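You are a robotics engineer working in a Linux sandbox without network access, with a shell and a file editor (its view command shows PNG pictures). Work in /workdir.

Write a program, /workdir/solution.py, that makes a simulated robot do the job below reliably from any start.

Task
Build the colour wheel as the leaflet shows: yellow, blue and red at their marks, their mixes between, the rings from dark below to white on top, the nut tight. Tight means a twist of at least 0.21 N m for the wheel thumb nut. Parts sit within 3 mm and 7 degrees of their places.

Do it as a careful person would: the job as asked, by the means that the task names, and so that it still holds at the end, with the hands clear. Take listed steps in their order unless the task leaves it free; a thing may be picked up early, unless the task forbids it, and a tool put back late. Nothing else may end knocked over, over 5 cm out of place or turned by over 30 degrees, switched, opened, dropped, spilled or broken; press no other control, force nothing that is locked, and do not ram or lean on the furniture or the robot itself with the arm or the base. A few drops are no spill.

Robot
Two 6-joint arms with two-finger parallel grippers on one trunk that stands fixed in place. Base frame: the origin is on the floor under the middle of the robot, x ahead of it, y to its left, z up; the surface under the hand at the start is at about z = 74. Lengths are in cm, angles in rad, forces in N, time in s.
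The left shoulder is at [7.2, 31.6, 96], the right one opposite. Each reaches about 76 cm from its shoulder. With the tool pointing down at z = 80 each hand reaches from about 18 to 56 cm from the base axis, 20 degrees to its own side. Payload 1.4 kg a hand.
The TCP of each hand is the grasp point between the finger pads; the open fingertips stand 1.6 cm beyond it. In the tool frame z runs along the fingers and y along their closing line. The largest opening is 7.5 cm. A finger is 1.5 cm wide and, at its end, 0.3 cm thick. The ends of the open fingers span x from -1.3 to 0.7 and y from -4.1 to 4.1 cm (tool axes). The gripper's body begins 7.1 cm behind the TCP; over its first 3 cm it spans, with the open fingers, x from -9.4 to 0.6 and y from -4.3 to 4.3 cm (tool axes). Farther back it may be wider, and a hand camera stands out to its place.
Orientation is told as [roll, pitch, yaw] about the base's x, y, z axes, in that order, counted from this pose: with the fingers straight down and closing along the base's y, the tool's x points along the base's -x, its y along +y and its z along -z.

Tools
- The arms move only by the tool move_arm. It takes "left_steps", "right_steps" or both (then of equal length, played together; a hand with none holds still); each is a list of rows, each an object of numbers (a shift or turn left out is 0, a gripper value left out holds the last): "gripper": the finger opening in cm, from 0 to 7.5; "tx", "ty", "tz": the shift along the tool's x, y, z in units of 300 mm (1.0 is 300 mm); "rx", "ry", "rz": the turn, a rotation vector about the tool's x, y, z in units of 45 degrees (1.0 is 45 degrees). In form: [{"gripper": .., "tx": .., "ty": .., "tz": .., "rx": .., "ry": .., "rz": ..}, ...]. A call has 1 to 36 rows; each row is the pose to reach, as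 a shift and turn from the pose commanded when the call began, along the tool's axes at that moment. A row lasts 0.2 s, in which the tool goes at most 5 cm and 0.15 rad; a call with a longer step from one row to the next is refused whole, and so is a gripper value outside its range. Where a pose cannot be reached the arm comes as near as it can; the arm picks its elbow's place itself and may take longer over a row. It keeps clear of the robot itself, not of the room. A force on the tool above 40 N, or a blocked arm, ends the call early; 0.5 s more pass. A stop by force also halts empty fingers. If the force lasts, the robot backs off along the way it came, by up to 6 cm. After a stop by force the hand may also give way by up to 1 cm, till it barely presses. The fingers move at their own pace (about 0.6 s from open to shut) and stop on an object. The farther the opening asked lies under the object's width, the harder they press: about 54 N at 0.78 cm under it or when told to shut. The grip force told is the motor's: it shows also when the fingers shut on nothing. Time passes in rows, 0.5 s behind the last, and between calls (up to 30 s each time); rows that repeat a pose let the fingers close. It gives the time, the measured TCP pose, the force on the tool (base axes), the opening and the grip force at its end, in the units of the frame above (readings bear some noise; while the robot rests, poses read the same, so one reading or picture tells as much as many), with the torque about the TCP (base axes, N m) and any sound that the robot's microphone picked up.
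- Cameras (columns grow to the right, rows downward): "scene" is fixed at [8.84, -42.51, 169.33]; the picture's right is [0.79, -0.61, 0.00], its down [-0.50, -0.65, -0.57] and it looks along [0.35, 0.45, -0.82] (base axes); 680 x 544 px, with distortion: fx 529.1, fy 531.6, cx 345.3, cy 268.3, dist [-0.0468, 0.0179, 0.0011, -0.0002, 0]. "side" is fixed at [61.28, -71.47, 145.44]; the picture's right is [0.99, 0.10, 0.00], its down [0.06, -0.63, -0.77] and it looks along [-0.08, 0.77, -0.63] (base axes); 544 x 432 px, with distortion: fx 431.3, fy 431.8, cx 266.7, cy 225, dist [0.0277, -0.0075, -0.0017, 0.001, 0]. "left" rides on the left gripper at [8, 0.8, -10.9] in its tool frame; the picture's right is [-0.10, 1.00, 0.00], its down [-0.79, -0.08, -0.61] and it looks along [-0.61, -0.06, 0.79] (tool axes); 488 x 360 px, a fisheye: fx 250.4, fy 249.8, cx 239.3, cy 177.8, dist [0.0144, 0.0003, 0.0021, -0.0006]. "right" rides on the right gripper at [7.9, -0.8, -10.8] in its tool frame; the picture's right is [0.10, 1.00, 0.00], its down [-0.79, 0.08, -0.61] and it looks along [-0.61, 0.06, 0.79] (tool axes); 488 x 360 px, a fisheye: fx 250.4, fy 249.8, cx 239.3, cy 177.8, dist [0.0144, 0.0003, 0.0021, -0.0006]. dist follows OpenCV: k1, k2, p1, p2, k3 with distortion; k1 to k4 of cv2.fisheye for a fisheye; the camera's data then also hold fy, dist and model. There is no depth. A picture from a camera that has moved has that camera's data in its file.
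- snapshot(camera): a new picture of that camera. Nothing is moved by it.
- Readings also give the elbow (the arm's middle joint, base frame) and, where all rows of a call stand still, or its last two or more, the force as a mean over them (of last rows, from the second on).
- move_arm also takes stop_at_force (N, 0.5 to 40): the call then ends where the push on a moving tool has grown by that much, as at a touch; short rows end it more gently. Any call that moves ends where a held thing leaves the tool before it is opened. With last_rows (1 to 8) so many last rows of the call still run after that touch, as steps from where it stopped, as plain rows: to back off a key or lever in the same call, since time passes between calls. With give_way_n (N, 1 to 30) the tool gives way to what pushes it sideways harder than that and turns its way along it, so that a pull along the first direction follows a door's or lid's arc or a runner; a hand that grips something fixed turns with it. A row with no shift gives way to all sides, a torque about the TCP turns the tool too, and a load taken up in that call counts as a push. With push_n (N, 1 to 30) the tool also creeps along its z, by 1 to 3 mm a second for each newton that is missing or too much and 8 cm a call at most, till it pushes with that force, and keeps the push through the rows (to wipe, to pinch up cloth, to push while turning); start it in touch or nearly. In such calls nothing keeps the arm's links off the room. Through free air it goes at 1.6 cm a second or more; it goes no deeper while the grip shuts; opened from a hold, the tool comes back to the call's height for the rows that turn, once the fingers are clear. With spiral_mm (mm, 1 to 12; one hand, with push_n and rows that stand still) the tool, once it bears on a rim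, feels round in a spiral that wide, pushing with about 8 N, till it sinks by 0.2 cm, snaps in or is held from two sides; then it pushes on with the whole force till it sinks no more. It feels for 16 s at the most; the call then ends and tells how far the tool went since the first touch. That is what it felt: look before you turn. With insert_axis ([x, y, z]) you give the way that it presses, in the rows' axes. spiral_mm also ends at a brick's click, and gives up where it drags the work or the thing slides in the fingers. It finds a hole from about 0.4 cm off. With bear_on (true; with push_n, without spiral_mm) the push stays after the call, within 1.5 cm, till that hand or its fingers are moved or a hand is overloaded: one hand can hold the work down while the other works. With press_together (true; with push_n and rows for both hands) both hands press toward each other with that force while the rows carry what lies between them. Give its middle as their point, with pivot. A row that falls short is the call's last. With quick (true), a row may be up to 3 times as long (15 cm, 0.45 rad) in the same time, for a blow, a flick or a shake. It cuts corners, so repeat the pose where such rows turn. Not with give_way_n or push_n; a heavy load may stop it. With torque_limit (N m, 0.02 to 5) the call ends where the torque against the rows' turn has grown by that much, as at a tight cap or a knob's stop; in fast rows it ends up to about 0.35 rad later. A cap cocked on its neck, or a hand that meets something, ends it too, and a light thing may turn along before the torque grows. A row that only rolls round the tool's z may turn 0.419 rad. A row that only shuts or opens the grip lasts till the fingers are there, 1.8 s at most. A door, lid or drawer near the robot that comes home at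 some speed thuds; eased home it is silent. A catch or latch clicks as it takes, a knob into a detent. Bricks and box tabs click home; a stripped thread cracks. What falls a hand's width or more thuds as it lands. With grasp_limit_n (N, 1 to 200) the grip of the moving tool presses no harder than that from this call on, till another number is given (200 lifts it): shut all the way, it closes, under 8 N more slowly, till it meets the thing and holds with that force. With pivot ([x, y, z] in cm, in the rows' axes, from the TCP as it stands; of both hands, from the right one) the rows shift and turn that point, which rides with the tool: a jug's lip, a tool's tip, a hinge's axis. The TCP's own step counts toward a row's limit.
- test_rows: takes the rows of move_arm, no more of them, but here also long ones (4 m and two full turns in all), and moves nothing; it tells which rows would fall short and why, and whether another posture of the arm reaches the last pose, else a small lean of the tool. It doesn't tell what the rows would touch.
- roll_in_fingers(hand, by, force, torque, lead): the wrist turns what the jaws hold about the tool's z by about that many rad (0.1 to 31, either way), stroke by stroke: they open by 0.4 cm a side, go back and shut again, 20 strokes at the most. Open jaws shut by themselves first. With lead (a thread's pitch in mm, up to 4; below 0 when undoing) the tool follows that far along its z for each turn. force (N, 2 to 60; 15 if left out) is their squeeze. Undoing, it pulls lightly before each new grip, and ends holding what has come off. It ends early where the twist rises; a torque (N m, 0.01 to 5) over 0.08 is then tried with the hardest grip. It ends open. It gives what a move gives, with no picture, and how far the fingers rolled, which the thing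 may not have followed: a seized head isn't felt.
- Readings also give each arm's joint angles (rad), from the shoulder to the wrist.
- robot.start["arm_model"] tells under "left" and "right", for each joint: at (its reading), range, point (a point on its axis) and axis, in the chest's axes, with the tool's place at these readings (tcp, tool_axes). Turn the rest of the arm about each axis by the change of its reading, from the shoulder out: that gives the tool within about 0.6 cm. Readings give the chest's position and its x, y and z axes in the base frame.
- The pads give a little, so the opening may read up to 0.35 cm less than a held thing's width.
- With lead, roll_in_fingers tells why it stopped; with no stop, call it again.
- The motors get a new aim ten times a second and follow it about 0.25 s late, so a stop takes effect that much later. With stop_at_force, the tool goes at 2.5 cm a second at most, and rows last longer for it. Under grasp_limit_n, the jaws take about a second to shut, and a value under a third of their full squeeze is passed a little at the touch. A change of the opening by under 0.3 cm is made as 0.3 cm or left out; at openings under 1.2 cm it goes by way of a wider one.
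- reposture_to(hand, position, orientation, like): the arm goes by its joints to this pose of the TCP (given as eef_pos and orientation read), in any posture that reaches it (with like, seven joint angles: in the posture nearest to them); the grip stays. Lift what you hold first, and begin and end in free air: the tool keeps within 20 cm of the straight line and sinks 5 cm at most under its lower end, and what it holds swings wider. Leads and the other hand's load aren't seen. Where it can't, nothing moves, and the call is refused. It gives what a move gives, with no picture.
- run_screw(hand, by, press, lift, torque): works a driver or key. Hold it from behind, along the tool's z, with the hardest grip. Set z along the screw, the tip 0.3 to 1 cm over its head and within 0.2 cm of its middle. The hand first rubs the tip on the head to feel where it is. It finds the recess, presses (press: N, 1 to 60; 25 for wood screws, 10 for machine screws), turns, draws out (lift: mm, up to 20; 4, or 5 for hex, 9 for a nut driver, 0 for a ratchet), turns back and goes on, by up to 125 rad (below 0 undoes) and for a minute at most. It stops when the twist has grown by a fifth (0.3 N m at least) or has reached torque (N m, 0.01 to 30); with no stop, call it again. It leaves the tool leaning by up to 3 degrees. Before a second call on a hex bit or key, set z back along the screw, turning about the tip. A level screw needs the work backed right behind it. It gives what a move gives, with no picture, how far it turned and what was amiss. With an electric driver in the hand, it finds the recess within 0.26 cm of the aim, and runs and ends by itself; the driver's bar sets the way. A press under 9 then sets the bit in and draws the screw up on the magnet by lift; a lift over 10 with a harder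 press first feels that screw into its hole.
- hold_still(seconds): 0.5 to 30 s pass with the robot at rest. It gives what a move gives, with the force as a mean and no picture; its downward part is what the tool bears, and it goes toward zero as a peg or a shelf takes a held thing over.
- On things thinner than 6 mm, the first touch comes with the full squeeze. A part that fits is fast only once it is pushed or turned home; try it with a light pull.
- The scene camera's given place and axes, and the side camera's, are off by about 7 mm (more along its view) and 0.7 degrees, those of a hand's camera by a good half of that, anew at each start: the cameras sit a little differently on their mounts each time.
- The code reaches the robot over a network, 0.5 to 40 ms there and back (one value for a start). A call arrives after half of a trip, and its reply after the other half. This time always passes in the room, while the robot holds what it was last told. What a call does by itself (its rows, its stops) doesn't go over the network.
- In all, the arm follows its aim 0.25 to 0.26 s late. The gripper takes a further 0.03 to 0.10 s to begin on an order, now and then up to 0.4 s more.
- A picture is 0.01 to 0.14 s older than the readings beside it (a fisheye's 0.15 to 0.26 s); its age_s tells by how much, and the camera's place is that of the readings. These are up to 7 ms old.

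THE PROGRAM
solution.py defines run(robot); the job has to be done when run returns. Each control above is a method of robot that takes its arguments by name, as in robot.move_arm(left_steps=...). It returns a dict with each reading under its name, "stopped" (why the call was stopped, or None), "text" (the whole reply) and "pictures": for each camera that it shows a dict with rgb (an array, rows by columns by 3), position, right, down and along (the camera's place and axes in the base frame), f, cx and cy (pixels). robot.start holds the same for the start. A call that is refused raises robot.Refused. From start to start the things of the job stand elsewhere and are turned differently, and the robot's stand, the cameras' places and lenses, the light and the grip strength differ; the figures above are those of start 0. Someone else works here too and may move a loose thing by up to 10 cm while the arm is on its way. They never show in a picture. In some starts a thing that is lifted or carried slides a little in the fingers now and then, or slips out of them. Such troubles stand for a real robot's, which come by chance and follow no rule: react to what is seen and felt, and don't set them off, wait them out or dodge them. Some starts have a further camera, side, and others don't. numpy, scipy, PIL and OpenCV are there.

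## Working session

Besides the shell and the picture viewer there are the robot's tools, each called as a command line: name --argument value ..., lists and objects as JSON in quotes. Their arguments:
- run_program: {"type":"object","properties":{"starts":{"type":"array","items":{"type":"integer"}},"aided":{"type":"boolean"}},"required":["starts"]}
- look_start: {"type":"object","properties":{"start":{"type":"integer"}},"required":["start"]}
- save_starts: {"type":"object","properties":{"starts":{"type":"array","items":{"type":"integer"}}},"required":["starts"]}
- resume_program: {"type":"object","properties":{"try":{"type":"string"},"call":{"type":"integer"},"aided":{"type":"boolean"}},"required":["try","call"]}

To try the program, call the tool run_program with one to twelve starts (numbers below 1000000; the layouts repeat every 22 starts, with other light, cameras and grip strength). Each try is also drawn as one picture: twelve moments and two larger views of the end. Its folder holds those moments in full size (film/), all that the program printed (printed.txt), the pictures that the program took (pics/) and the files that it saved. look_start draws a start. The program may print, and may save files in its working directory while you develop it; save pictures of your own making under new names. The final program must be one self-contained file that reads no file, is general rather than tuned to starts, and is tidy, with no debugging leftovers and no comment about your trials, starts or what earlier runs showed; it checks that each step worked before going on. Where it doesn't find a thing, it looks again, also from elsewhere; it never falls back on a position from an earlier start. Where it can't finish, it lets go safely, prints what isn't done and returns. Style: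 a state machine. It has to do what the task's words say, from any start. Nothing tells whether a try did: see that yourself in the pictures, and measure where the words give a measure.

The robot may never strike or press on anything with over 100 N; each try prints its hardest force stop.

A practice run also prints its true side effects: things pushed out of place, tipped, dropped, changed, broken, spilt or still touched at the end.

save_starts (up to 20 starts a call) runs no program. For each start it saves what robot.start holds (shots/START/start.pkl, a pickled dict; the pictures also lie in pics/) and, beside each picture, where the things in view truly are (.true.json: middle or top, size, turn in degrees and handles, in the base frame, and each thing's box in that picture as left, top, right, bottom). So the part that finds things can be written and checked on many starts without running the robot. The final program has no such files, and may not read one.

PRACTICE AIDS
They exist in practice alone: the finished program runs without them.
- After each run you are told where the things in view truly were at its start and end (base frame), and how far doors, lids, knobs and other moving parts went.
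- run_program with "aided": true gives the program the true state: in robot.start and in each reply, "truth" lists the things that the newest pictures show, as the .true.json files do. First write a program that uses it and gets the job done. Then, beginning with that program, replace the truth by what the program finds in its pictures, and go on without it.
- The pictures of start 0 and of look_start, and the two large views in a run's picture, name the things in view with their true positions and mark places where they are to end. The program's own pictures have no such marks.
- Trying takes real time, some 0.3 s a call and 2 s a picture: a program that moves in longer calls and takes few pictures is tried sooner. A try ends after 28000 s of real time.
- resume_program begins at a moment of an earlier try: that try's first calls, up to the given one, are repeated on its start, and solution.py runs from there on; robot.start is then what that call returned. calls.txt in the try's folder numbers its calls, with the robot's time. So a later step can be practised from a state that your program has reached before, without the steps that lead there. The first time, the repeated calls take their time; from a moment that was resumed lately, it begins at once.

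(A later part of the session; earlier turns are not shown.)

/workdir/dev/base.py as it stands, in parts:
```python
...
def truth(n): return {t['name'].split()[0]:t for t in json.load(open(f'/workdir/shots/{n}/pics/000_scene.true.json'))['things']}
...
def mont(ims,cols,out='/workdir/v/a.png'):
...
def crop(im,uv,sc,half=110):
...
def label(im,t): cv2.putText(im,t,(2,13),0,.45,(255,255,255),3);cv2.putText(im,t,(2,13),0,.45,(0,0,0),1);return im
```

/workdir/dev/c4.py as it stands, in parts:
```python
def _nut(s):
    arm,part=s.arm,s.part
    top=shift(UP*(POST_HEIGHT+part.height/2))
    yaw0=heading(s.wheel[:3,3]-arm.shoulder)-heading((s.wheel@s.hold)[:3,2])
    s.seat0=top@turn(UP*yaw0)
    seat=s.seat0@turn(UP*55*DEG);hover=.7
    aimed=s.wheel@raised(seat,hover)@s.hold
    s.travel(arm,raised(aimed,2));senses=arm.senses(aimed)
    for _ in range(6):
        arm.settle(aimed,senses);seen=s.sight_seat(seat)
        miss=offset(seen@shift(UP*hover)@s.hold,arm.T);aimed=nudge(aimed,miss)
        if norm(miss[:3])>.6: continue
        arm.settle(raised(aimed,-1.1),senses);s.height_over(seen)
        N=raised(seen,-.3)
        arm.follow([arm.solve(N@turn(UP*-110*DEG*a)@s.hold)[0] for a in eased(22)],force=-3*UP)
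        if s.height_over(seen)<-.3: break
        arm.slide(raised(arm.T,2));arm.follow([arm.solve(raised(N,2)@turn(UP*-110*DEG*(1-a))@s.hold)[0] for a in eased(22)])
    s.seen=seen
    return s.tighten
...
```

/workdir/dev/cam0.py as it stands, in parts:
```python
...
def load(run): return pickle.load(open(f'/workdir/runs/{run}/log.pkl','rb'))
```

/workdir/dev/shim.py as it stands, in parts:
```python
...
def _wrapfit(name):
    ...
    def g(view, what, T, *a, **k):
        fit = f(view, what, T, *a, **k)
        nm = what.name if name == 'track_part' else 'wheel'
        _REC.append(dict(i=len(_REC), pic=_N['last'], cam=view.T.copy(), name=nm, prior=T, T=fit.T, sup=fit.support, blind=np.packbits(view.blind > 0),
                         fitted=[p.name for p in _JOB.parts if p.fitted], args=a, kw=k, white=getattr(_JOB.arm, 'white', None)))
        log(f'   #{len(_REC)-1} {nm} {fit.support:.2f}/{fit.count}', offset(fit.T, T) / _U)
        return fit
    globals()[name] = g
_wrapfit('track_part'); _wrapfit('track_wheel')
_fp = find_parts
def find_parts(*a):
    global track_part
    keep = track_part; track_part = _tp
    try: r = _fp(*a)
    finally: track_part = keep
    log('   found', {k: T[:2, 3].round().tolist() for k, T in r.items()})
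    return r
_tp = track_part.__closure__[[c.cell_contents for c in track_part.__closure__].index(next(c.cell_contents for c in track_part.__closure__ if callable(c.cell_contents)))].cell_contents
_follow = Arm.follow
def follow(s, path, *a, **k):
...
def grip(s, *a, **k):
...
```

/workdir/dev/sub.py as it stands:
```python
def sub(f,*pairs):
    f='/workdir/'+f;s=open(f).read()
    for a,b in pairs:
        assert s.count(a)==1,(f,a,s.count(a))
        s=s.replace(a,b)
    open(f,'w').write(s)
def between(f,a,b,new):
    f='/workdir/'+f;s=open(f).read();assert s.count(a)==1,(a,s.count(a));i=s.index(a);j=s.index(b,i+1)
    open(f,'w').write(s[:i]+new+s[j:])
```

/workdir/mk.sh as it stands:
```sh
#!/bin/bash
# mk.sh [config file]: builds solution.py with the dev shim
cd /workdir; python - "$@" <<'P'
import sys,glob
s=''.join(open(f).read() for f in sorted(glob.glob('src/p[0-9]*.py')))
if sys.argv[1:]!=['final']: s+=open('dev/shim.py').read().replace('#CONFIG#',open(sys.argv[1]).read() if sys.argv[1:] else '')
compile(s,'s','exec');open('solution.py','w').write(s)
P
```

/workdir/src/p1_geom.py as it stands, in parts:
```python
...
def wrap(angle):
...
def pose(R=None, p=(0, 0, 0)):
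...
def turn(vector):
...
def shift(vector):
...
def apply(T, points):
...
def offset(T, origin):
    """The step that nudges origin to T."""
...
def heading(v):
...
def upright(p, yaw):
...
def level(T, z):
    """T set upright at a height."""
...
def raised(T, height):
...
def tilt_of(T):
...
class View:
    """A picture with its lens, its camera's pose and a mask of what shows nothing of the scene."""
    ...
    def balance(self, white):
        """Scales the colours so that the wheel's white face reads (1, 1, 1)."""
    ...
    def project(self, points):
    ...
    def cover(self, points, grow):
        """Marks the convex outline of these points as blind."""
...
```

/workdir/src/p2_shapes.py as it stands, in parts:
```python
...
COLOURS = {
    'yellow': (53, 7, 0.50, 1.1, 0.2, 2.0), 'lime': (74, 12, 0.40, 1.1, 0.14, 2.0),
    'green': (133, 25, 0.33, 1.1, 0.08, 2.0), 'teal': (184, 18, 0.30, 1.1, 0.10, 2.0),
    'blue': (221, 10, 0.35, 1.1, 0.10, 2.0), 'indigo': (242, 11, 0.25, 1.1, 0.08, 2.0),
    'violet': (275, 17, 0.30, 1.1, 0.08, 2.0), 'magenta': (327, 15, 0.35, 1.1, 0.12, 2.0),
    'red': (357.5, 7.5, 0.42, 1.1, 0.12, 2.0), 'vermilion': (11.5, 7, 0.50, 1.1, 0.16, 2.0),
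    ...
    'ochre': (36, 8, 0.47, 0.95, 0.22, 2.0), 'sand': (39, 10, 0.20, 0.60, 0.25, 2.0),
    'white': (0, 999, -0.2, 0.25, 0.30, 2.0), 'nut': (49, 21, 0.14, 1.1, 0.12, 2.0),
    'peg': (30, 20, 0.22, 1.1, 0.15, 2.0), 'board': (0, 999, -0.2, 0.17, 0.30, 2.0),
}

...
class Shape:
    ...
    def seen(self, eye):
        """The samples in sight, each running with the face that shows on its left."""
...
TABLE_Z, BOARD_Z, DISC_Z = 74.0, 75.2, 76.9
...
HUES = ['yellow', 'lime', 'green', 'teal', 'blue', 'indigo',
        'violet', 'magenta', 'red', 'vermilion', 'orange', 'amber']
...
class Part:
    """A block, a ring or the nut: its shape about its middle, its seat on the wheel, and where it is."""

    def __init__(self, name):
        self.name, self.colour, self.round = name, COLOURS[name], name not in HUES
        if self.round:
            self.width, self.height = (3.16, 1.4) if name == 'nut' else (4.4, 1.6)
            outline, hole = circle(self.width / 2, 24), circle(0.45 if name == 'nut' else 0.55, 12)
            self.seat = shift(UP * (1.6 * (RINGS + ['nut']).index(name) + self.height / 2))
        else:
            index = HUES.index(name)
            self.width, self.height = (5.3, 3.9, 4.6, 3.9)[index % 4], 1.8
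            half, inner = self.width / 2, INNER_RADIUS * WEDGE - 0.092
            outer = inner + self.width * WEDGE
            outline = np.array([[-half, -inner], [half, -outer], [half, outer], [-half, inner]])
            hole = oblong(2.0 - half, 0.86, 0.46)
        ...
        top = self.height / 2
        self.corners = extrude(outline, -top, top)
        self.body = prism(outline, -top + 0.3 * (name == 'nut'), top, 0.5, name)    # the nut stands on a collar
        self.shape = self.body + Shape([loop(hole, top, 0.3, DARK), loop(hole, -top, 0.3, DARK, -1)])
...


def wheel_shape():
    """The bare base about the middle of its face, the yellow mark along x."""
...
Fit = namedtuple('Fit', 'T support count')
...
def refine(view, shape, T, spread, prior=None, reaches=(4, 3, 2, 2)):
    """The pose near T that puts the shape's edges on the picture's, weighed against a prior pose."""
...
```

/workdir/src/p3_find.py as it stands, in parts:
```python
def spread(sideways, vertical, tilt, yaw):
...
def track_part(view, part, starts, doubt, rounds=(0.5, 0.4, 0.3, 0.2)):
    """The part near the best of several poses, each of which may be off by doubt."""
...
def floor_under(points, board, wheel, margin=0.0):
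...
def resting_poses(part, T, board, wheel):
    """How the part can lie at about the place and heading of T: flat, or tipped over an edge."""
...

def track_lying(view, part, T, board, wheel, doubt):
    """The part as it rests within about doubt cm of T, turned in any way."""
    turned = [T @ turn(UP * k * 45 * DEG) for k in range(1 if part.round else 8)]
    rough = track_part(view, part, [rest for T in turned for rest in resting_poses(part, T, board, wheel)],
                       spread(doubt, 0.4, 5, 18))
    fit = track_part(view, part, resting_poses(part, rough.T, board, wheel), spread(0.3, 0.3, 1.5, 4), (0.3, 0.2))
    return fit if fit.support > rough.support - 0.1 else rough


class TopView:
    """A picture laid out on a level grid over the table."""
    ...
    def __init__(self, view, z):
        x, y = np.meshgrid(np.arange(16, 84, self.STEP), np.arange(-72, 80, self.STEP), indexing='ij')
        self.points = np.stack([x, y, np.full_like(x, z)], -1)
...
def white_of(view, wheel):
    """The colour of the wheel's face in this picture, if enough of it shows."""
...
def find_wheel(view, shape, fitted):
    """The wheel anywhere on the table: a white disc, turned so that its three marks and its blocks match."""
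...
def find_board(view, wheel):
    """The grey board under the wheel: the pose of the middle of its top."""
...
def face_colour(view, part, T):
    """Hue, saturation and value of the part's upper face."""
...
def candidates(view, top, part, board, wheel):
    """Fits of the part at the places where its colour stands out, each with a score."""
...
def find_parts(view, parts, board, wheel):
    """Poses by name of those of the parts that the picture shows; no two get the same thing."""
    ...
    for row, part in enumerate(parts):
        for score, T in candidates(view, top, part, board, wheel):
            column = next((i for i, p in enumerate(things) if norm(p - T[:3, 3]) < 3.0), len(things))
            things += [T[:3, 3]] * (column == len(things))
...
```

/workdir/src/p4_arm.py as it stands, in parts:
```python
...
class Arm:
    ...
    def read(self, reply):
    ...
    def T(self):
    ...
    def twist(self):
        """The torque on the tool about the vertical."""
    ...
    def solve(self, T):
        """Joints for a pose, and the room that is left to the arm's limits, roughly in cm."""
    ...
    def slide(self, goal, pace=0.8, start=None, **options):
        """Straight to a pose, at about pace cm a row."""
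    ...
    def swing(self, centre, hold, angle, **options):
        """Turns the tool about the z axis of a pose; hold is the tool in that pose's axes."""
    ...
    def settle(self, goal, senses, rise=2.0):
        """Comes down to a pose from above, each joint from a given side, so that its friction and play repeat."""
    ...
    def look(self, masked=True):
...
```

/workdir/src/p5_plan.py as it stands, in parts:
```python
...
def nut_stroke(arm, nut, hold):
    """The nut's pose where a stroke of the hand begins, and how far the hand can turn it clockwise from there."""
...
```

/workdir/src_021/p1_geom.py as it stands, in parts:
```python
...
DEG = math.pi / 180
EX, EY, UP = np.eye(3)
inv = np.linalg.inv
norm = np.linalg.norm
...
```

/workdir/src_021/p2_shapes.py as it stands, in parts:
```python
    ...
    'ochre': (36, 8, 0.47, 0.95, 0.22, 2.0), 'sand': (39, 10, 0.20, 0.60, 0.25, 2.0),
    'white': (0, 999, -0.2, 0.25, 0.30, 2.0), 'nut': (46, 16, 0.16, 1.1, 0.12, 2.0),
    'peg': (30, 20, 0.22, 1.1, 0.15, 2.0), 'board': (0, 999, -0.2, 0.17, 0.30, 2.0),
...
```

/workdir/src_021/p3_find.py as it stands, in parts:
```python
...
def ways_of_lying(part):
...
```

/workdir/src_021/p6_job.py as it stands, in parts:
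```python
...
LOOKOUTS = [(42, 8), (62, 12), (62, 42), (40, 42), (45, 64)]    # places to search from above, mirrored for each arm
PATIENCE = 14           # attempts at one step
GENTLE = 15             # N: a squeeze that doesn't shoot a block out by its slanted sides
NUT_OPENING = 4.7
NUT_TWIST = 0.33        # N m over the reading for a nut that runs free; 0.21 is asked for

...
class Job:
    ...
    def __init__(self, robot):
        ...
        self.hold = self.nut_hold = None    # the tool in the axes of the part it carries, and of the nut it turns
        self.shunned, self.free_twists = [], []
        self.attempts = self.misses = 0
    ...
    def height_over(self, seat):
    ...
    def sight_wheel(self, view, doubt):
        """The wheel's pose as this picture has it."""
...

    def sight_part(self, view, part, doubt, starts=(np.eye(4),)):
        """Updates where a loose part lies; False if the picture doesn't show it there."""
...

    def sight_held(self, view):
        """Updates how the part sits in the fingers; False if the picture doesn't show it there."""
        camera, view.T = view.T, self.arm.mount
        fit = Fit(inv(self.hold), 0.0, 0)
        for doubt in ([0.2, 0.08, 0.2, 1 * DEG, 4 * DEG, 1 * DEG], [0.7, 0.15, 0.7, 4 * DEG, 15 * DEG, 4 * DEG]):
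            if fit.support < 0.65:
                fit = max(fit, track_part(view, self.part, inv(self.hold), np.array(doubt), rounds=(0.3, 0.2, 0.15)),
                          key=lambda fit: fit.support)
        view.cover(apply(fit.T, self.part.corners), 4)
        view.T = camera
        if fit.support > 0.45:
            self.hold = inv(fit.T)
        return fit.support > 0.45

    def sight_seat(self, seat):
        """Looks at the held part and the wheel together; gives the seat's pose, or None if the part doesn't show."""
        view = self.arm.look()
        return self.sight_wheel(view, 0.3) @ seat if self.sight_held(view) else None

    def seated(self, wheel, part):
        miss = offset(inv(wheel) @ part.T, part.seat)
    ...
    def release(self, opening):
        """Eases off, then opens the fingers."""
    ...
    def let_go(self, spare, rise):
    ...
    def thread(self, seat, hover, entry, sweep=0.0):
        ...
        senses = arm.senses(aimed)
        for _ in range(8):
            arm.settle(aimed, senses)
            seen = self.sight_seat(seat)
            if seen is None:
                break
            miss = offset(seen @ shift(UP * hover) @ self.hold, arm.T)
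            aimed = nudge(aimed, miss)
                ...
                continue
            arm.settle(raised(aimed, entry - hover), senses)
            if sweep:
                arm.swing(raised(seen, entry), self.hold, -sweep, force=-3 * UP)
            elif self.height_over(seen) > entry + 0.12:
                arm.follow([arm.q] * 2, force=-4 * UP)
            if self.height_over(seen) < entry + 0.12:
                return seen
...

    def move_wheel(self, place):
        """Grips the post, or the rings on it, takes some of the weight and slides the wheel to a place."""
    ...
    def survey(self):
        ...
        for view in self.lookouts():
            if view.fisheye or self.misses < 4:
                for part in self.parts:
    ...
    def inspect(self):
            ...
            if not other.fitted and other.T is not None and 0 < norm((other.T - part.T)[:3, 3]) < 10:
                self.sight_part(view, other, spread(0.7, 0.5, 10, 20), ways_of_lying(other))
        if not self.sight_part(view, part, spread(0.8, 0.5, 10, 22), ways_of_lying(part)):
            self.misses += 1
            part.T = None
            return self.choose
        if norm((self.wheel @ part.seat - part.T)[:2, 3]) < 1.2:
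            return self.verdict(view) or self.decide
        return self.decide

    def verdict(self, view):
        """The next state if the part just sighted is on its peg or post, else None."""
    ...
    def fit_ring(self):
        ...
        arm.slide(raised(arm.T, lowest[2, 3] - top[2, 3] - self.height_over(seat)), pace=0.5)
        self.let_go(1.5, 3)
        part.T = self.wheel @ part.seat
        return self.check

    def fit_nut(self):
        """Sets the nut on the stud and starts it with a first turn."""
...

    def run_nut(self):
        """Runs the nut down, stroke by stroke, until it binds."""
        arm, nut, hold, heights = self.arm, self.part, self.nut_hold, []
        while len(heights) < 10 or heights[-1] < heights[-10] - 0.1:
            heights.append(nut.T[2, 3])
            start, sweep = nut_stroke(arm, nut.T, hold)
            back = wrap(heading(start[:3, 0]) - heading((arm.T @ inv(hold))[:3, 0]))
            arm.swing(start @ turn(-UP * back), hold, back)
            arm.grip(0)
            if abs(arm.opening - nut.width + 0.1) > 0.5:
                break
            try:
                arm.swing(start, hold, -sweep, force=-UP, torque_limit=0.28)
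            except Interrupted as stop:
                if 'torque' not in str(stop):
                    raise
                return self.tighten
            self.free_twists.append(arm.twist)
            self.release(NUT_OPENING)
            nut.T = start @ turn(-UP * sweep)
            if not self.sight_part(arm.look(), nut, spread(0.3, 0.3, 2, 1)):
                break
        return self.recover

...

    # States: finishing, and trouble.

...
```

```bash
cd /workdir; python - <<'P'
exec(open('/workdir/dev/sub.py').read())
f='src/p6_job.py'
sub(f,("PATIENCE = 14 ","PATIENCE = 18 "),
("NUT_OPENING = 4.7\nNUT_TWIST = 0.33 ","RUBS = [(0.9, 0), (-0.6, 0), (0, 0.6), (0, -0.6)]    # out, in and across, for a part that hasn't found its way on\nNUT_OPENING = 4.7\nNUT_TWIST = 0.34 "))
between(f,'    def sight_part(self','    def sight_held','''    def accept(self, part, fit):
        """Updates where a loose part lies; False if the fit is too poor for that."""
        if fit.support > 0.5:
            floor = floor_under(apply(fit.T, part.corners), self.board, self.wheel).max()
            flat = tilt_of(fit.T) < 8 * DEG and abs(fit.T[2, 3] - part.height / 2 - floor) < 0.6
            part.T = level(fit.T, fit.T[2, 3]) if flat else fit.T
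        return fit.support > 0.5

    def sight_part(self, view, part, doubt):
        """Whether the picture shows a part just about where it is thought to be."""
        return self.accept(part, track_part(view, part, [part.T], doubt))

    def sight_lying(self, view, part):
        """Whether the picture shows a part near its place, however it is turned and whatever it lies on."""
        fit = track_lying(view, part, part.T, self.board, self.wheel, 0.8)
        if fit.support < 0.7:
            farther = track_lying(view, part, part.T, self.board, self.wheel, 1.8)
            perched = track_part(view, part, headings(part, part.T), spread(0.8, 0.8, 12, 18))
            fit = max(fit, farther, key=lambda fit: fit.support)
            fit = perched if perched.support > fit.support + 0.08 else fit
        return self.accept(part, fit)

''')
between(f,'    def sight_held(self','    def seated(','''    def sight_held(self, view):
        """Updates how the part sits in the fingers, as far as the picture shows it, and masks it out."""
        camera, view.T = view.T, self.arm.mount
        fit = Fit(inv(self.hold), 0.45, 0)
        for doubt in ([0.2, 0.08, 0.2, 1 * DEG, 4 * DEG, 1 * DEG], [0.7, 0.15, 0.7, 4 * DEG, 15 * DEG, 4 * DEG]):
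            if fit.support < 0.65:
                fit = max(fit, track_part(view, self.part, [inv(self.hold)], np.array(doubt), (0.3, 0.2, 0.15)),
                          key=lambda fit: fit.support)
        view.cover(apply(fit.T, self.part.corners), 4)
        view.T, self.hold = camera, inv(fit.T)

    def sight_seat(self, seat):
        """Looks at the held part and the wheel together, and gives the seat's pose."""
        view = self.arm.look()
        self.sight_held(view)
        return self.sight_wheel(view, 0.3) @ seat

''')
sub(f,('''            if seen is None:
                break
''',''),
('for _ in range(8):\n            arm.settle(aimed, senses)','for _ in range(6):\n            arm.settle(aimed, senses)'),
('''            arm.settle(raised(aimed, entry - hover), senses)
            if sweep:
                arm.swing(raised(seen, entry), self.hold, -sweep, force=-3 * UP)
            elif self.height_over(seen) > entry + 0.12:
                arm.follow([arm.q] * 2, force=-4 * UP)
''','''            lowered = raised(aimed, entry - hover)
            arm.settle(lowered, senses)
            if sweep:
                arm.swing(raised(seen, entry), self.hold, -sweep, force=-3 * UP)
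            for x, y in [] if sweep else [(0, 0)] + RUBS:
                if self.height_over(seen) > entry + 0.12:
                    arm.slide(shift(seen[:3, :3] @ [x, y, 0]) @ lowered, pace=0.25, force=-2.5 * UP, rest=2)
'''),
('if view.fisheye or self.misses < 4:','if view.fisheye or self.misses % 4 < 2:'),
('''                self.sight_part(view, other, spread(0.7, 0.5, 10, 20), ways_of_lying(other))
        if not self.sight_part(view, part, spread(0.8, 0.5, 10, 22), ways_of_lying(part)):
            self.misses += 1
            part.T = None
            return self.choose
        if norm((self.wheel @ part.seat - part.T)[:2, 3]) < 1.2:
            return self.verdict(view) or self.decide
        return self.decide
''','''                self.accept(other, track_lying(view, other, other.T, self.board, self.wheel, 0.7))
        at_seat = norm((self.wheel @ part.seat - part.T)[:2, 3]) < 1.2
        if not (at_seat and self.sight_part(view, part, spread(0.4, 0.7, 5, 5)) or self.sight_lying(view, part)):
            self.misses += 1
            part.T = None
            return self.choose
        if norm((self.wheel @ part.seat - part.T)[:2, 3]) < 1.2:
            return self.verdict(view) or self.decide
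        return self.decide
'''),
('''        self.let_go(1.5, 3)
        return self.check

    def regrasp''','''        self.let_go(1.5, 3)
        self.attempts //= 2
        return self.check

    def regrasp'''))
between(f,'    def run_nut(self','    # States: finishing','''    def run_nut(self):
        """Turns the nut on, stroke by stroke, until it is tight or gets no further."""
        arm, nut, hold, heights = self.arm, self.part, self.nut_hold, []
        while len(heights) < 12 or heights[-1] < heights[-12] - 0.1:
            heights.append(nut.T[2, 3])
            start, sweep = nut_stroke(arm, nut.T, hold)
            back = wrap(heading(start[:3, 0]) - heading((arm.T @ inv(hold))[:3, 0]))
            arm.swing(start @ turn(-UP * back), hold, back)
            arm.grip(0)
            if abs(arm.opening - nut.width + 0.1) > 0.5:
                break
            tight = self.stroke(start, sweep)
            self.release(NUT_OPENING)
            nut.T = upright(start[:3, 3], heading((arm.T @ inv(hold))[:3, 0]))
            view = arm.look()
            if not self.sight_part(view, nut, spread(0.3, 0.3, 2, 1)):
                break
            if tight:
                nut.fitted = self.seated(self.sight_wheel(view, 0.3), nut)
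                break
        return self.recover

''')
sub(f,('''    def move_wheel(self, place):''','''    def stroke(self, start, sweep):
        """Turns the gripped nut in steps that shorten as it binds; True once it resists with the wanted twist."""
        turned, twists = 0.0, [0.0]
        while turned < sweep - DEG:
            step = min(sweep - turned, (18 if twists[-1] < 0.1 else 5 if twists[-1] < NUT_TWIST else 1.5) * DEG)
            path = [start @ turn(-UP * (turned + step * share)) @ self.nut_hold for share in (1 / 3, 2 / 3, 1)]
            self.arm.follow([self.arm.solve(T)[0] for T in path], force=-UP, rest=1)
            turned += step
            twists.append(self.arm.twist - np.median(self.free_twists))
            if twists[-1] < 0.15:
                self.free_twists.append(self.arm.twist)
            if min(twists[-2:]) >= NUT_TWIST:
                return True
        return False

    def move_wheel(self, place):'''),
("self.shunned, self.free_twists = [], []","self.shunned, self.free_twists = [], [0.1]"))
sub('src/p3_find.py',('''def track_lying(view, part, T, board, wheel, doubt):
    """The part as it rests within about doubt cm of T, turned in any way."""
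    turned = [T @ turn(UP * k * 45 * DEG) for k in range(1 if part.round else 8)]
    rough = track_part(view, part, [rest for T in turned for rest in resting_poses(part, T, board, wheel)],
                       spread(doubt, 0.4, 5, 18))
''','''def headings(part, T):
    return [T @ turn(UP * k * 45 * DEG) for k in range(1 if part.round else 8)]


def track_lying(view, part, T, board, wheel, doubt):
    """The part as it rests within about doubt cm of T, turned in any way."""
    starts = [rest for turned in headings(part, T) for rest in resting_poses(part, turned, board, wheel)]
    rough = track_part(view, part, starts, spread(doubt, 0.4, 5, 18))
'''))
sub('dev/shim.py',('''        nm = what.name if name == 'track_part' else 'wheel'
''','''        nm = what.name if name != 'track_wheel' else 'wheel'
        if name == 'track_part': T = T[0]
        if name == 'track_lying': a = (('lying', a[2]),)
'''),
("        fit = f(view, what, T, *a, **k)\n","        if _N.get('inner'): return f(view, what, T, *a, **k)\n        _N['inner'] = 1\n        try: fit = f(view, what, T, *a, **k)\n        finally: _N['inner'] = 0\n"),
("_wrapfit('track_part'); _wrapfit('track_wheel')","_wrapfit('track_part'); _wrapfit('track_wheel'); _wrapfit('track_lying')"),
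("offset(fit.T, T) / _U)\n        return fit","offset(fit.T, T) / _U, f'tilt{tilt_of(fit.T)/DEG:.0f}' if name == 'track_lying' else '')\n        return fit"),
('''    global track_part
    keep = track_part; track_part = _tp
    try: r = _fp(*a)
    finally: track_part = keep
''','''    _N['inner'] = 1
    try: r = _fp(*a)
    finally: _N['inner'] = 0
'''))
between('dev/shim.py','_tp = track_part','_follow = Arm','')
P
grep -n "sight_held\|ways_of_lying\|Interrupted\|torque" src/*.py; cat dev/t30.py; ./mk.sh
```

```text
src/p4_arm.py:17:class Interrupted(Exception):
src/p4_arm.py:73:        """The torque on the tool about the vertical."""
src/p4_arm.py:74:        return self.reply[self.hand + '_torque'][2]
src/p4_arm.py:119:                raise Interrupted
src/p6_job.py:39:            except (Interrupted, self.robot.Refused):
src/p6_job.py:151:    def sight_held(self, view):
src/p6_job.py:165:        self.sight_held(view)
src/p6_job.py:419:        self.sight_held(arm.look())
src/p6_job.py:438:        self.sight_held(arm.look())
src/p6_job.py:556:            self.sight_held(arm.look())
# scene finder on saved starts
exec(open('/workdir/dev/base.py').read())
WS=wheel_shape();P=[Part(k) for k in LEAFLET_ORDER];L=pickle.load(open('/workdir/dev/lay.pkl','rb'))
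for n in map(int,sys.argv[1:]):
    st=pickle.load(open(f'/workdir/shots/{n}/start.pkl','rb'));v=View(st['pictures']['scene']);t=time.time();tr=truth(n)
    fit=find_wheel(v,WS,[]);v.balance(white_of(v,fit.T));f=refine(v,WS,fit.T,spread(1,1,.8,5),level(fit.T,DISC_Z));W=level(f.T,DISC_Z);v.T=W@inv(f.T)@v.T
    B=find_board(v,W);found=find_parts(v,P,B,W);key='centre'
    d=np.array(tr['wheel'][key][:2])-W[:2,3];out=[]
    for p in P:
        ref=np.array(tr[p.name][key][:2]) if p.name in tr else L[n][2][p.name][:2,3] if n in L else None
        if p.name not in found: out.append(p.name+'?')
        elif ref is None or norm(found[p.name][:2,3]+d-ref)>1.2: out.append(f'{p.name}{found[p.name][:2,3]+d}')
    print(n,f'sup{fit.support:.2f} {time.time()-t:.0f}s d',d,'board',(B-W)[:2,3],f'{heading(B[:3,0])/DEG:.1f}',*out,flush=True)
```

```bash
cd /workdir; python dev/t30.py 0 1 2 3 4 5 6 7 8 9 & python dev/t30.py 10 11 12 13 14 15 16 17 18 19; wait; cat > dev/t44.py <<'P'
# scene pictures of runs: first survey with the current finder
exec(open('/workdir/dev/base.py').read())
for run in sys.argv[1:]:
    D=pickle.load(open(f'/workdir/runs/{run}/rec.pkl','rb'))
    for c,cam,p in D['pics']:
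        S=pickle.loads(D['states'][max(k for k in D['states'] if k<=c)][1])
        if cam!='scene' or S['scene'] is None or c<3: continue
        p=dict(p);p['rgb']=cv2.imdecode(np.frombuffer(p['rgb'],np.uint8),1);v=View(p);v.T=S['scene'][0];v.balance(S['scene'][1])
        P=[Part(x['name']) for x in S['_parts'] if not x['fitted']]
        if 10<c<100: continue
        for x in S['_parts']:
            if x['fitted']: q=Part(x['name']);v.cover(apply(S['wheel']@q.seat,q.corners),1)
        t=time.time();f=find_parts(v,P,S['board'],S['wheel']);print(run,c,f'{time.time()-t:.0f}s','missing',[p.name for p in P if p.name not in f],f['nut'][:3,3] if 'nut' in f else '')
P
python dev/t44.py 021_start21 021_start3
```

```text
10 sup0.77 8s d [-0.38 -0.84] board [ 1.46 -0.19] -0.3 nut?
0 sup0.84 8s d [ 1.15 -0.51] board [ 1.39 -0.06] 0.0 indigo?
11 sup0.86 8s d [-0.73 -0.47] board [ 1.55 -0.22] -0.2 nut?
1 sup0.70 9s d [ 1.34 -1.67] board [ 1.56 -0.31] -0.2
12 sup0.74 8s d [-0.24  0.  ] board [ 1.56 -0.31] -0.5
2 sup0.80 9s d [-1.02  0.1 ] board [ 1.46 -0.13] 0.2 indigo?
13 sup0.71 8s d [ 1.53 -1.43] board [ 1.49 -0.4 ] 0.4
3 sup0.68 9s d [ 0.27 -1.53] board [ 1.54 -0.3 ] -0.2
14 sup0.11 9s d [3.99 6.38] board [3.76 7.36] 0.1 red[ 37.54 -14.1 ] blue[36.56 35.35] yellow[55.34 31.44] orange[ 71.83 -15.8 ] violet[72.87 33.87] green[40.68 43.94] indigo[ 47.79 -29.1 ] teal[ 45.56 -15.71] lime[ 37.46 -25.66] amber[37.38 25.78] vermilion[66.66 20.77] magenta[ 61.66 -38.91] black[ 64.02 -15.14] umber? ochre[ 55.08 -34.99] sand[46.35 33.33] white[63.54 41.78] nut[ 55.07 -25.89]
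4 sup0.72 8s d [ 0.72 -1.74] board [ 1.48 -0.25] -0.1
15 sup0.76 8s d [-0.26 -0.1 ] board [ 1.42 -0.21] -1.0 red?
5 sup0.75 9s d [ 0.01 -0.6 ] board [ 1.5  -0.28] -0.4
16 sup0.65 8s d [-1.34 -0.87] board [ 1.5  -0.24] -0.5
6 sup0.81 10s d [ 1.01 -0.57] board [ 1.59 -0.24] 0.3
17 sup0.75 10s d [ 0.82 -1.11] board [ 1.61 -0.26] 0.4
7 sup0.81 8s d [-0.2  -1.67] board [ 1.46 -0.29] -0.5
18 sup0.83 9s d [-0.91 -1.94] board [ 1.39 -0.09] 0.3 indigo?
8 sup0.81 9s d [-0.31  0.33] board [1.58 0.16] 0.1
19 sup0.77 8s d [-0.15  0.4 ] board [ 1.49 -0.13] 0.2 lime?
9 sup0.83 8s d [-0.8  -0.79] board [ 1.45 -0.22] 0.1
021_start21 5 8s missing ['nut'] 
021_start21 6 8s missing ['nut'] 
021_start21 348 4s missing ['nut'] 
021_start21 632 1s missing ['nut'] 
021_start21 636 1s missing [] [80.75 16.8  74.75]
021_start21 640 1s missing ['nut'] 
021_start21 644 1s missing ['nut'] 
021_start21 651 1s missing ['nut'] 
021_start3 5 9s missing [] [ 52.67 -21.65  75.87]
021_start3 6 8s missing [] [ 52.65 -21.65  75.87]
```

```bash
cd /workdir; cat > dev/t45.py <<'P'
exec(open('/workdir/dev/base.py').read())
WS=wheel_shape();L=pickle.load(open('/workdir/dev/lay.pkl','rb'));p=Part('nut');ims=[]
def show(v,place,B,W,tag):
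    f=track_lying(v,p,shift(place),B,W,.8);top=TopView(v,BOARD_Z+1.3);c=candidates(v,top,p,B,W)
    print(tag,f'{f.support:.2f}',face_colour(v,p,f.T),[(round(float(s),2),T[:2,3].round()) for s,T in c])
    ims.append(label(crop(cv2.resize(v.rgb,None,fx=5,fy=5,interpolation=cv2.INTER_CUBIC),v.project(f.T[:3,3]),5,80),tag))
for n in (0,1,2,3,7,10,11,12,13,19):
    st=pickle.load(open(f'/workdir/shots/{n}/start.pkl','rb'));v=View(st['pictures']['scene']);tr=truth(n)
    fit=find_wheel(v,WS,[]);v.balance(white_of(v,fit.T));f=refine(v,WS,fit.T,spread(1,1,.8,5),level(fit.T,DISC_Z));W=level(f.T,DISC_Z);v.T=W@inv(f.T)@v.T
    d=np.r_[np.array(tr['wheel']['centre'][:2])-W[:2,3],0];show(v,L[n][2]['nut'][:3,3]-d,find_board(v,W),W,str(n))
D=pickle.load(open(f'/workdir/runs/021_start21/rec.pkl','rb'))
for c,cam,q in D['pics']:
    if c in (6,632):
        S=pickle.loads(D['states'][max(k for k in D['states'] if k<=c)][1]);q=dict(q);q['rgb']=cv2.imdecode(np.frombuffer(q['rgb'],np.uint8),1);v=View(q);v.T=S['scene'][0];v.balance(S['scene'][1]);show(v,[50.8,-26.4,76],S['board'],S['wheel'],'21')
mont(ims,6)
P
python dev/t45.py
```

```text
0 0.80 [42.6   0.61  0.9 ] [(0.8, array([ 52., -13.])), (0.47, array([ 53., -19.])), (0.56, array([42., 46.]))]
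1 0.82 [42.41  0.6   0.94] [(0.79, array([ 52., -26.])), (0.63, array([43., 33.])), (0.14, array([ 83., -12.]))]
2 0.78 [50.22  0.49  1.25] [(0.78, array([ 54., -32.])), (0.32, array([ 55., -39.])), (0.6, array([45., 27.]))]
3 0.71 [43.44  0.59  1.09] [(0.73, array([ 53., -22.])), (0.43, array([ 54., -29.])), (0.63, array([44., 38.]))]
7 0.81 [50.56  0.48  1.22] [(0.8, array([ 53., -27.])), (0.37, array([ 53., -36.])), (0.62, array([45., 33.]))]
10 0.15 [176.33   0.02   0.61] [(0.6, array([45., 32.])), (0.33, array([ 54., -41.])), (0.57, array([53., 32.]))]
11 0.71 [73.04  0.23  1.24] [(0.34, array([ 54., -32.])), (0.57, array([45., 36.])), (0.6, array([53., 42.]))]
12 0.86 [42.35  0.6   0.95] [(0.83, array([ 53., -13.])), (0.39, array([ 52., -26.])), (0.61, array([44., 46.]))]
13 0.81 [42.84  0.61  0.9 ] [(0.8, array([ 52., -12.])), (0.42, array([ 52., -21.])), (0.18, array([83.,  2.]))]
19 0.82 [50.35  0.48  1.28] [(0.81, array([ 52., -31.])), (0.36, array([ 53., -43.])), (0.6, array([43., 26.]))]
21 0.62 [75.87  0.17  1.26] [(0.33, array([ 52., -37.])), (0.66, array([43., 31.])), (0.27, array([65.,  1.]))]
21 0.64 [74.83  0.18  1.26] [(0.43, array([43.,  3.])), (0.43, array([52.,  4.])), (0.13, array([ 83., -18.]))]
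```

View /workdir/v/a.png

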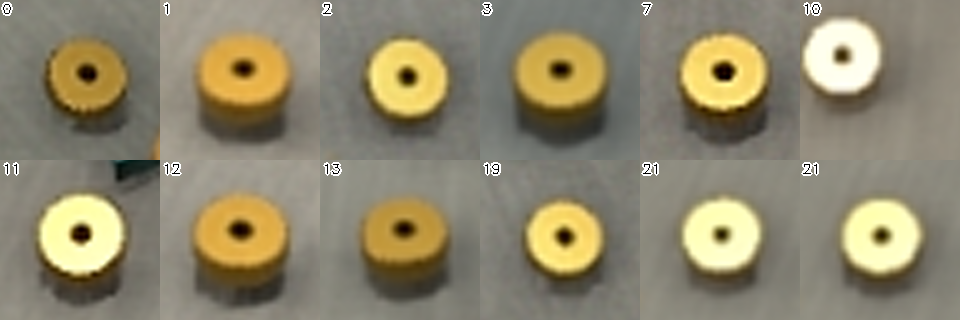

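```bash
cd /workdir; python - <<'P'
exec(open('/workdir/dev/sub.py').read())
sub('src/p2_shapes.py',("'nut': (49, 21, 0.14,","'nut': (46, 16, 0.16,"),
("    'peg': (30,","    'glint': (0, 999, -0.2, 0.40, 1.05, 3.0), 'peg': (30,"),
(", 'board': (0, 999,",",\n    'board': (0, 999,"),
('''    def __init__(self, name):
        self.name, self.colour, self.round = name, COLOURS[name], name not in HUES
''','''    def __init__(self, name, colour=None):
        self.name, self.colour, self.round = name, COLOURS[colour or name], name not in HUES
'''),
("top, 0.5, name)    # the nut stands on a collar","top, 0.5, colour or name)    # the nut has a collar"))
sub('src/p3_find.py',("np.arange(16, 84, self.STEP)","np.arange(16, 79, self.STEP)"),
('''        for score, T in candidates(view, top, part, board, wheel):
''','''        looks = [part, Part('nut', 'glint')] if part.name == 'nut' else [part]
        for score, T in (found for look in looks for found in candidates(view, top, look, board, wheel)):
'''))
P
python dev/t30.py 0 1 2 3 4 5 6 7 8 9 & python dev/t30.py 10 11 12 13 15 16 17 18 19; wait;python dev/t44.py 021_start21
```

```text
10 sup0.77 7s d [-0.38 -0.84] board [ 1.46 -0.19] -0.3 nut[ 51.42 -27.06]
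0 sup0.84 8s d [ 1.15 -0.51] board [ 1.39 -0.06] 0.0 indigo?
11 sup0.86 7s d [-0.73 -0.47] board [ 1.55 -0.22] -0.2
1 sup0.70 9s d [ 1.34 -1.67] board [ 1.56 -0.31] -0.2
12 sup0.74 7s d [-0.24  0.  ] board [ 1.56 -0.31] -0.5
2 sup0.80 8s d [-1.02  0.1 ] board [ 1.46 -0.13] 0.2 indigo?
13 sup0.71 8s d [ 1.53 -1.43] board [ 1.49 -0.4 ] 0.4
3 sup0.68 8s d [ 0.27 -1.53] board [ 1.54 -0.3 ] -0.2
15 sup0.76 7s d [-0.26 -0.1 ] board [ 1.42 -0.21] -1.0 red?
4 sup0.72 8s d [ 0.72 -1.74] board [ 1.48 -0.25] -0.1
16 sup0.65 7s d [-1.34 -0.87] board [ 1.5  -0.24] -0.5
5 sup0.75 7s d [ 0.01 -0.6 ] board [ 1.5  -0.28] -0.4
17 sup0.75 8s d [ 0.82 -1.11] board [ 1.61 -0.26] 0.4
6 sup0.81 10s d [ 1.01 -0.57] board [ 1.59 -0.24] 0.3
18 sup0.83 8s d [-0.91 -1.94] board [ 1.39 -0.09] 0.3 indigo?
7 sup0.81 8s d [-0.2  -1.67] board [ 1.46 -0.29] -0.5
19 sup0.77 8s d [-0.15  0.4 ] board [ 1.49 -0.13] 0.2 lime?
8 sup0.81 9s d [-0.31  0.33] board [1.58 0.16] 0.1
9 sup0.83 9s d [-0.8  -0.79] board [ 1.45 -0.22] 0.1
021_start21 5 8s missing [] [ 51.39 -26.73  75.86]
021_start21 6 7s missing [] [ 51.4  -26.73  75.86]
021_start21 348 4s missing [] [ 50.96 -26.74  75.87]
021_start21 632 1s missing [] [ 50.98 -26.74  75.87]
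021_start21 636 1s missing [] [ 50.98 -26.74  75.87]
021_start21 640 1s missing [] [ 50.98 -26.74  75.87]
021_start21 644 1s missing [] [ 50.98 -26.74  75.87]
021_start21 651 1s missing [] [ 50.98 -26.75  75.87]
```

```bash
cd /workdir; ./mk.sh
```

```text
(no output)
```

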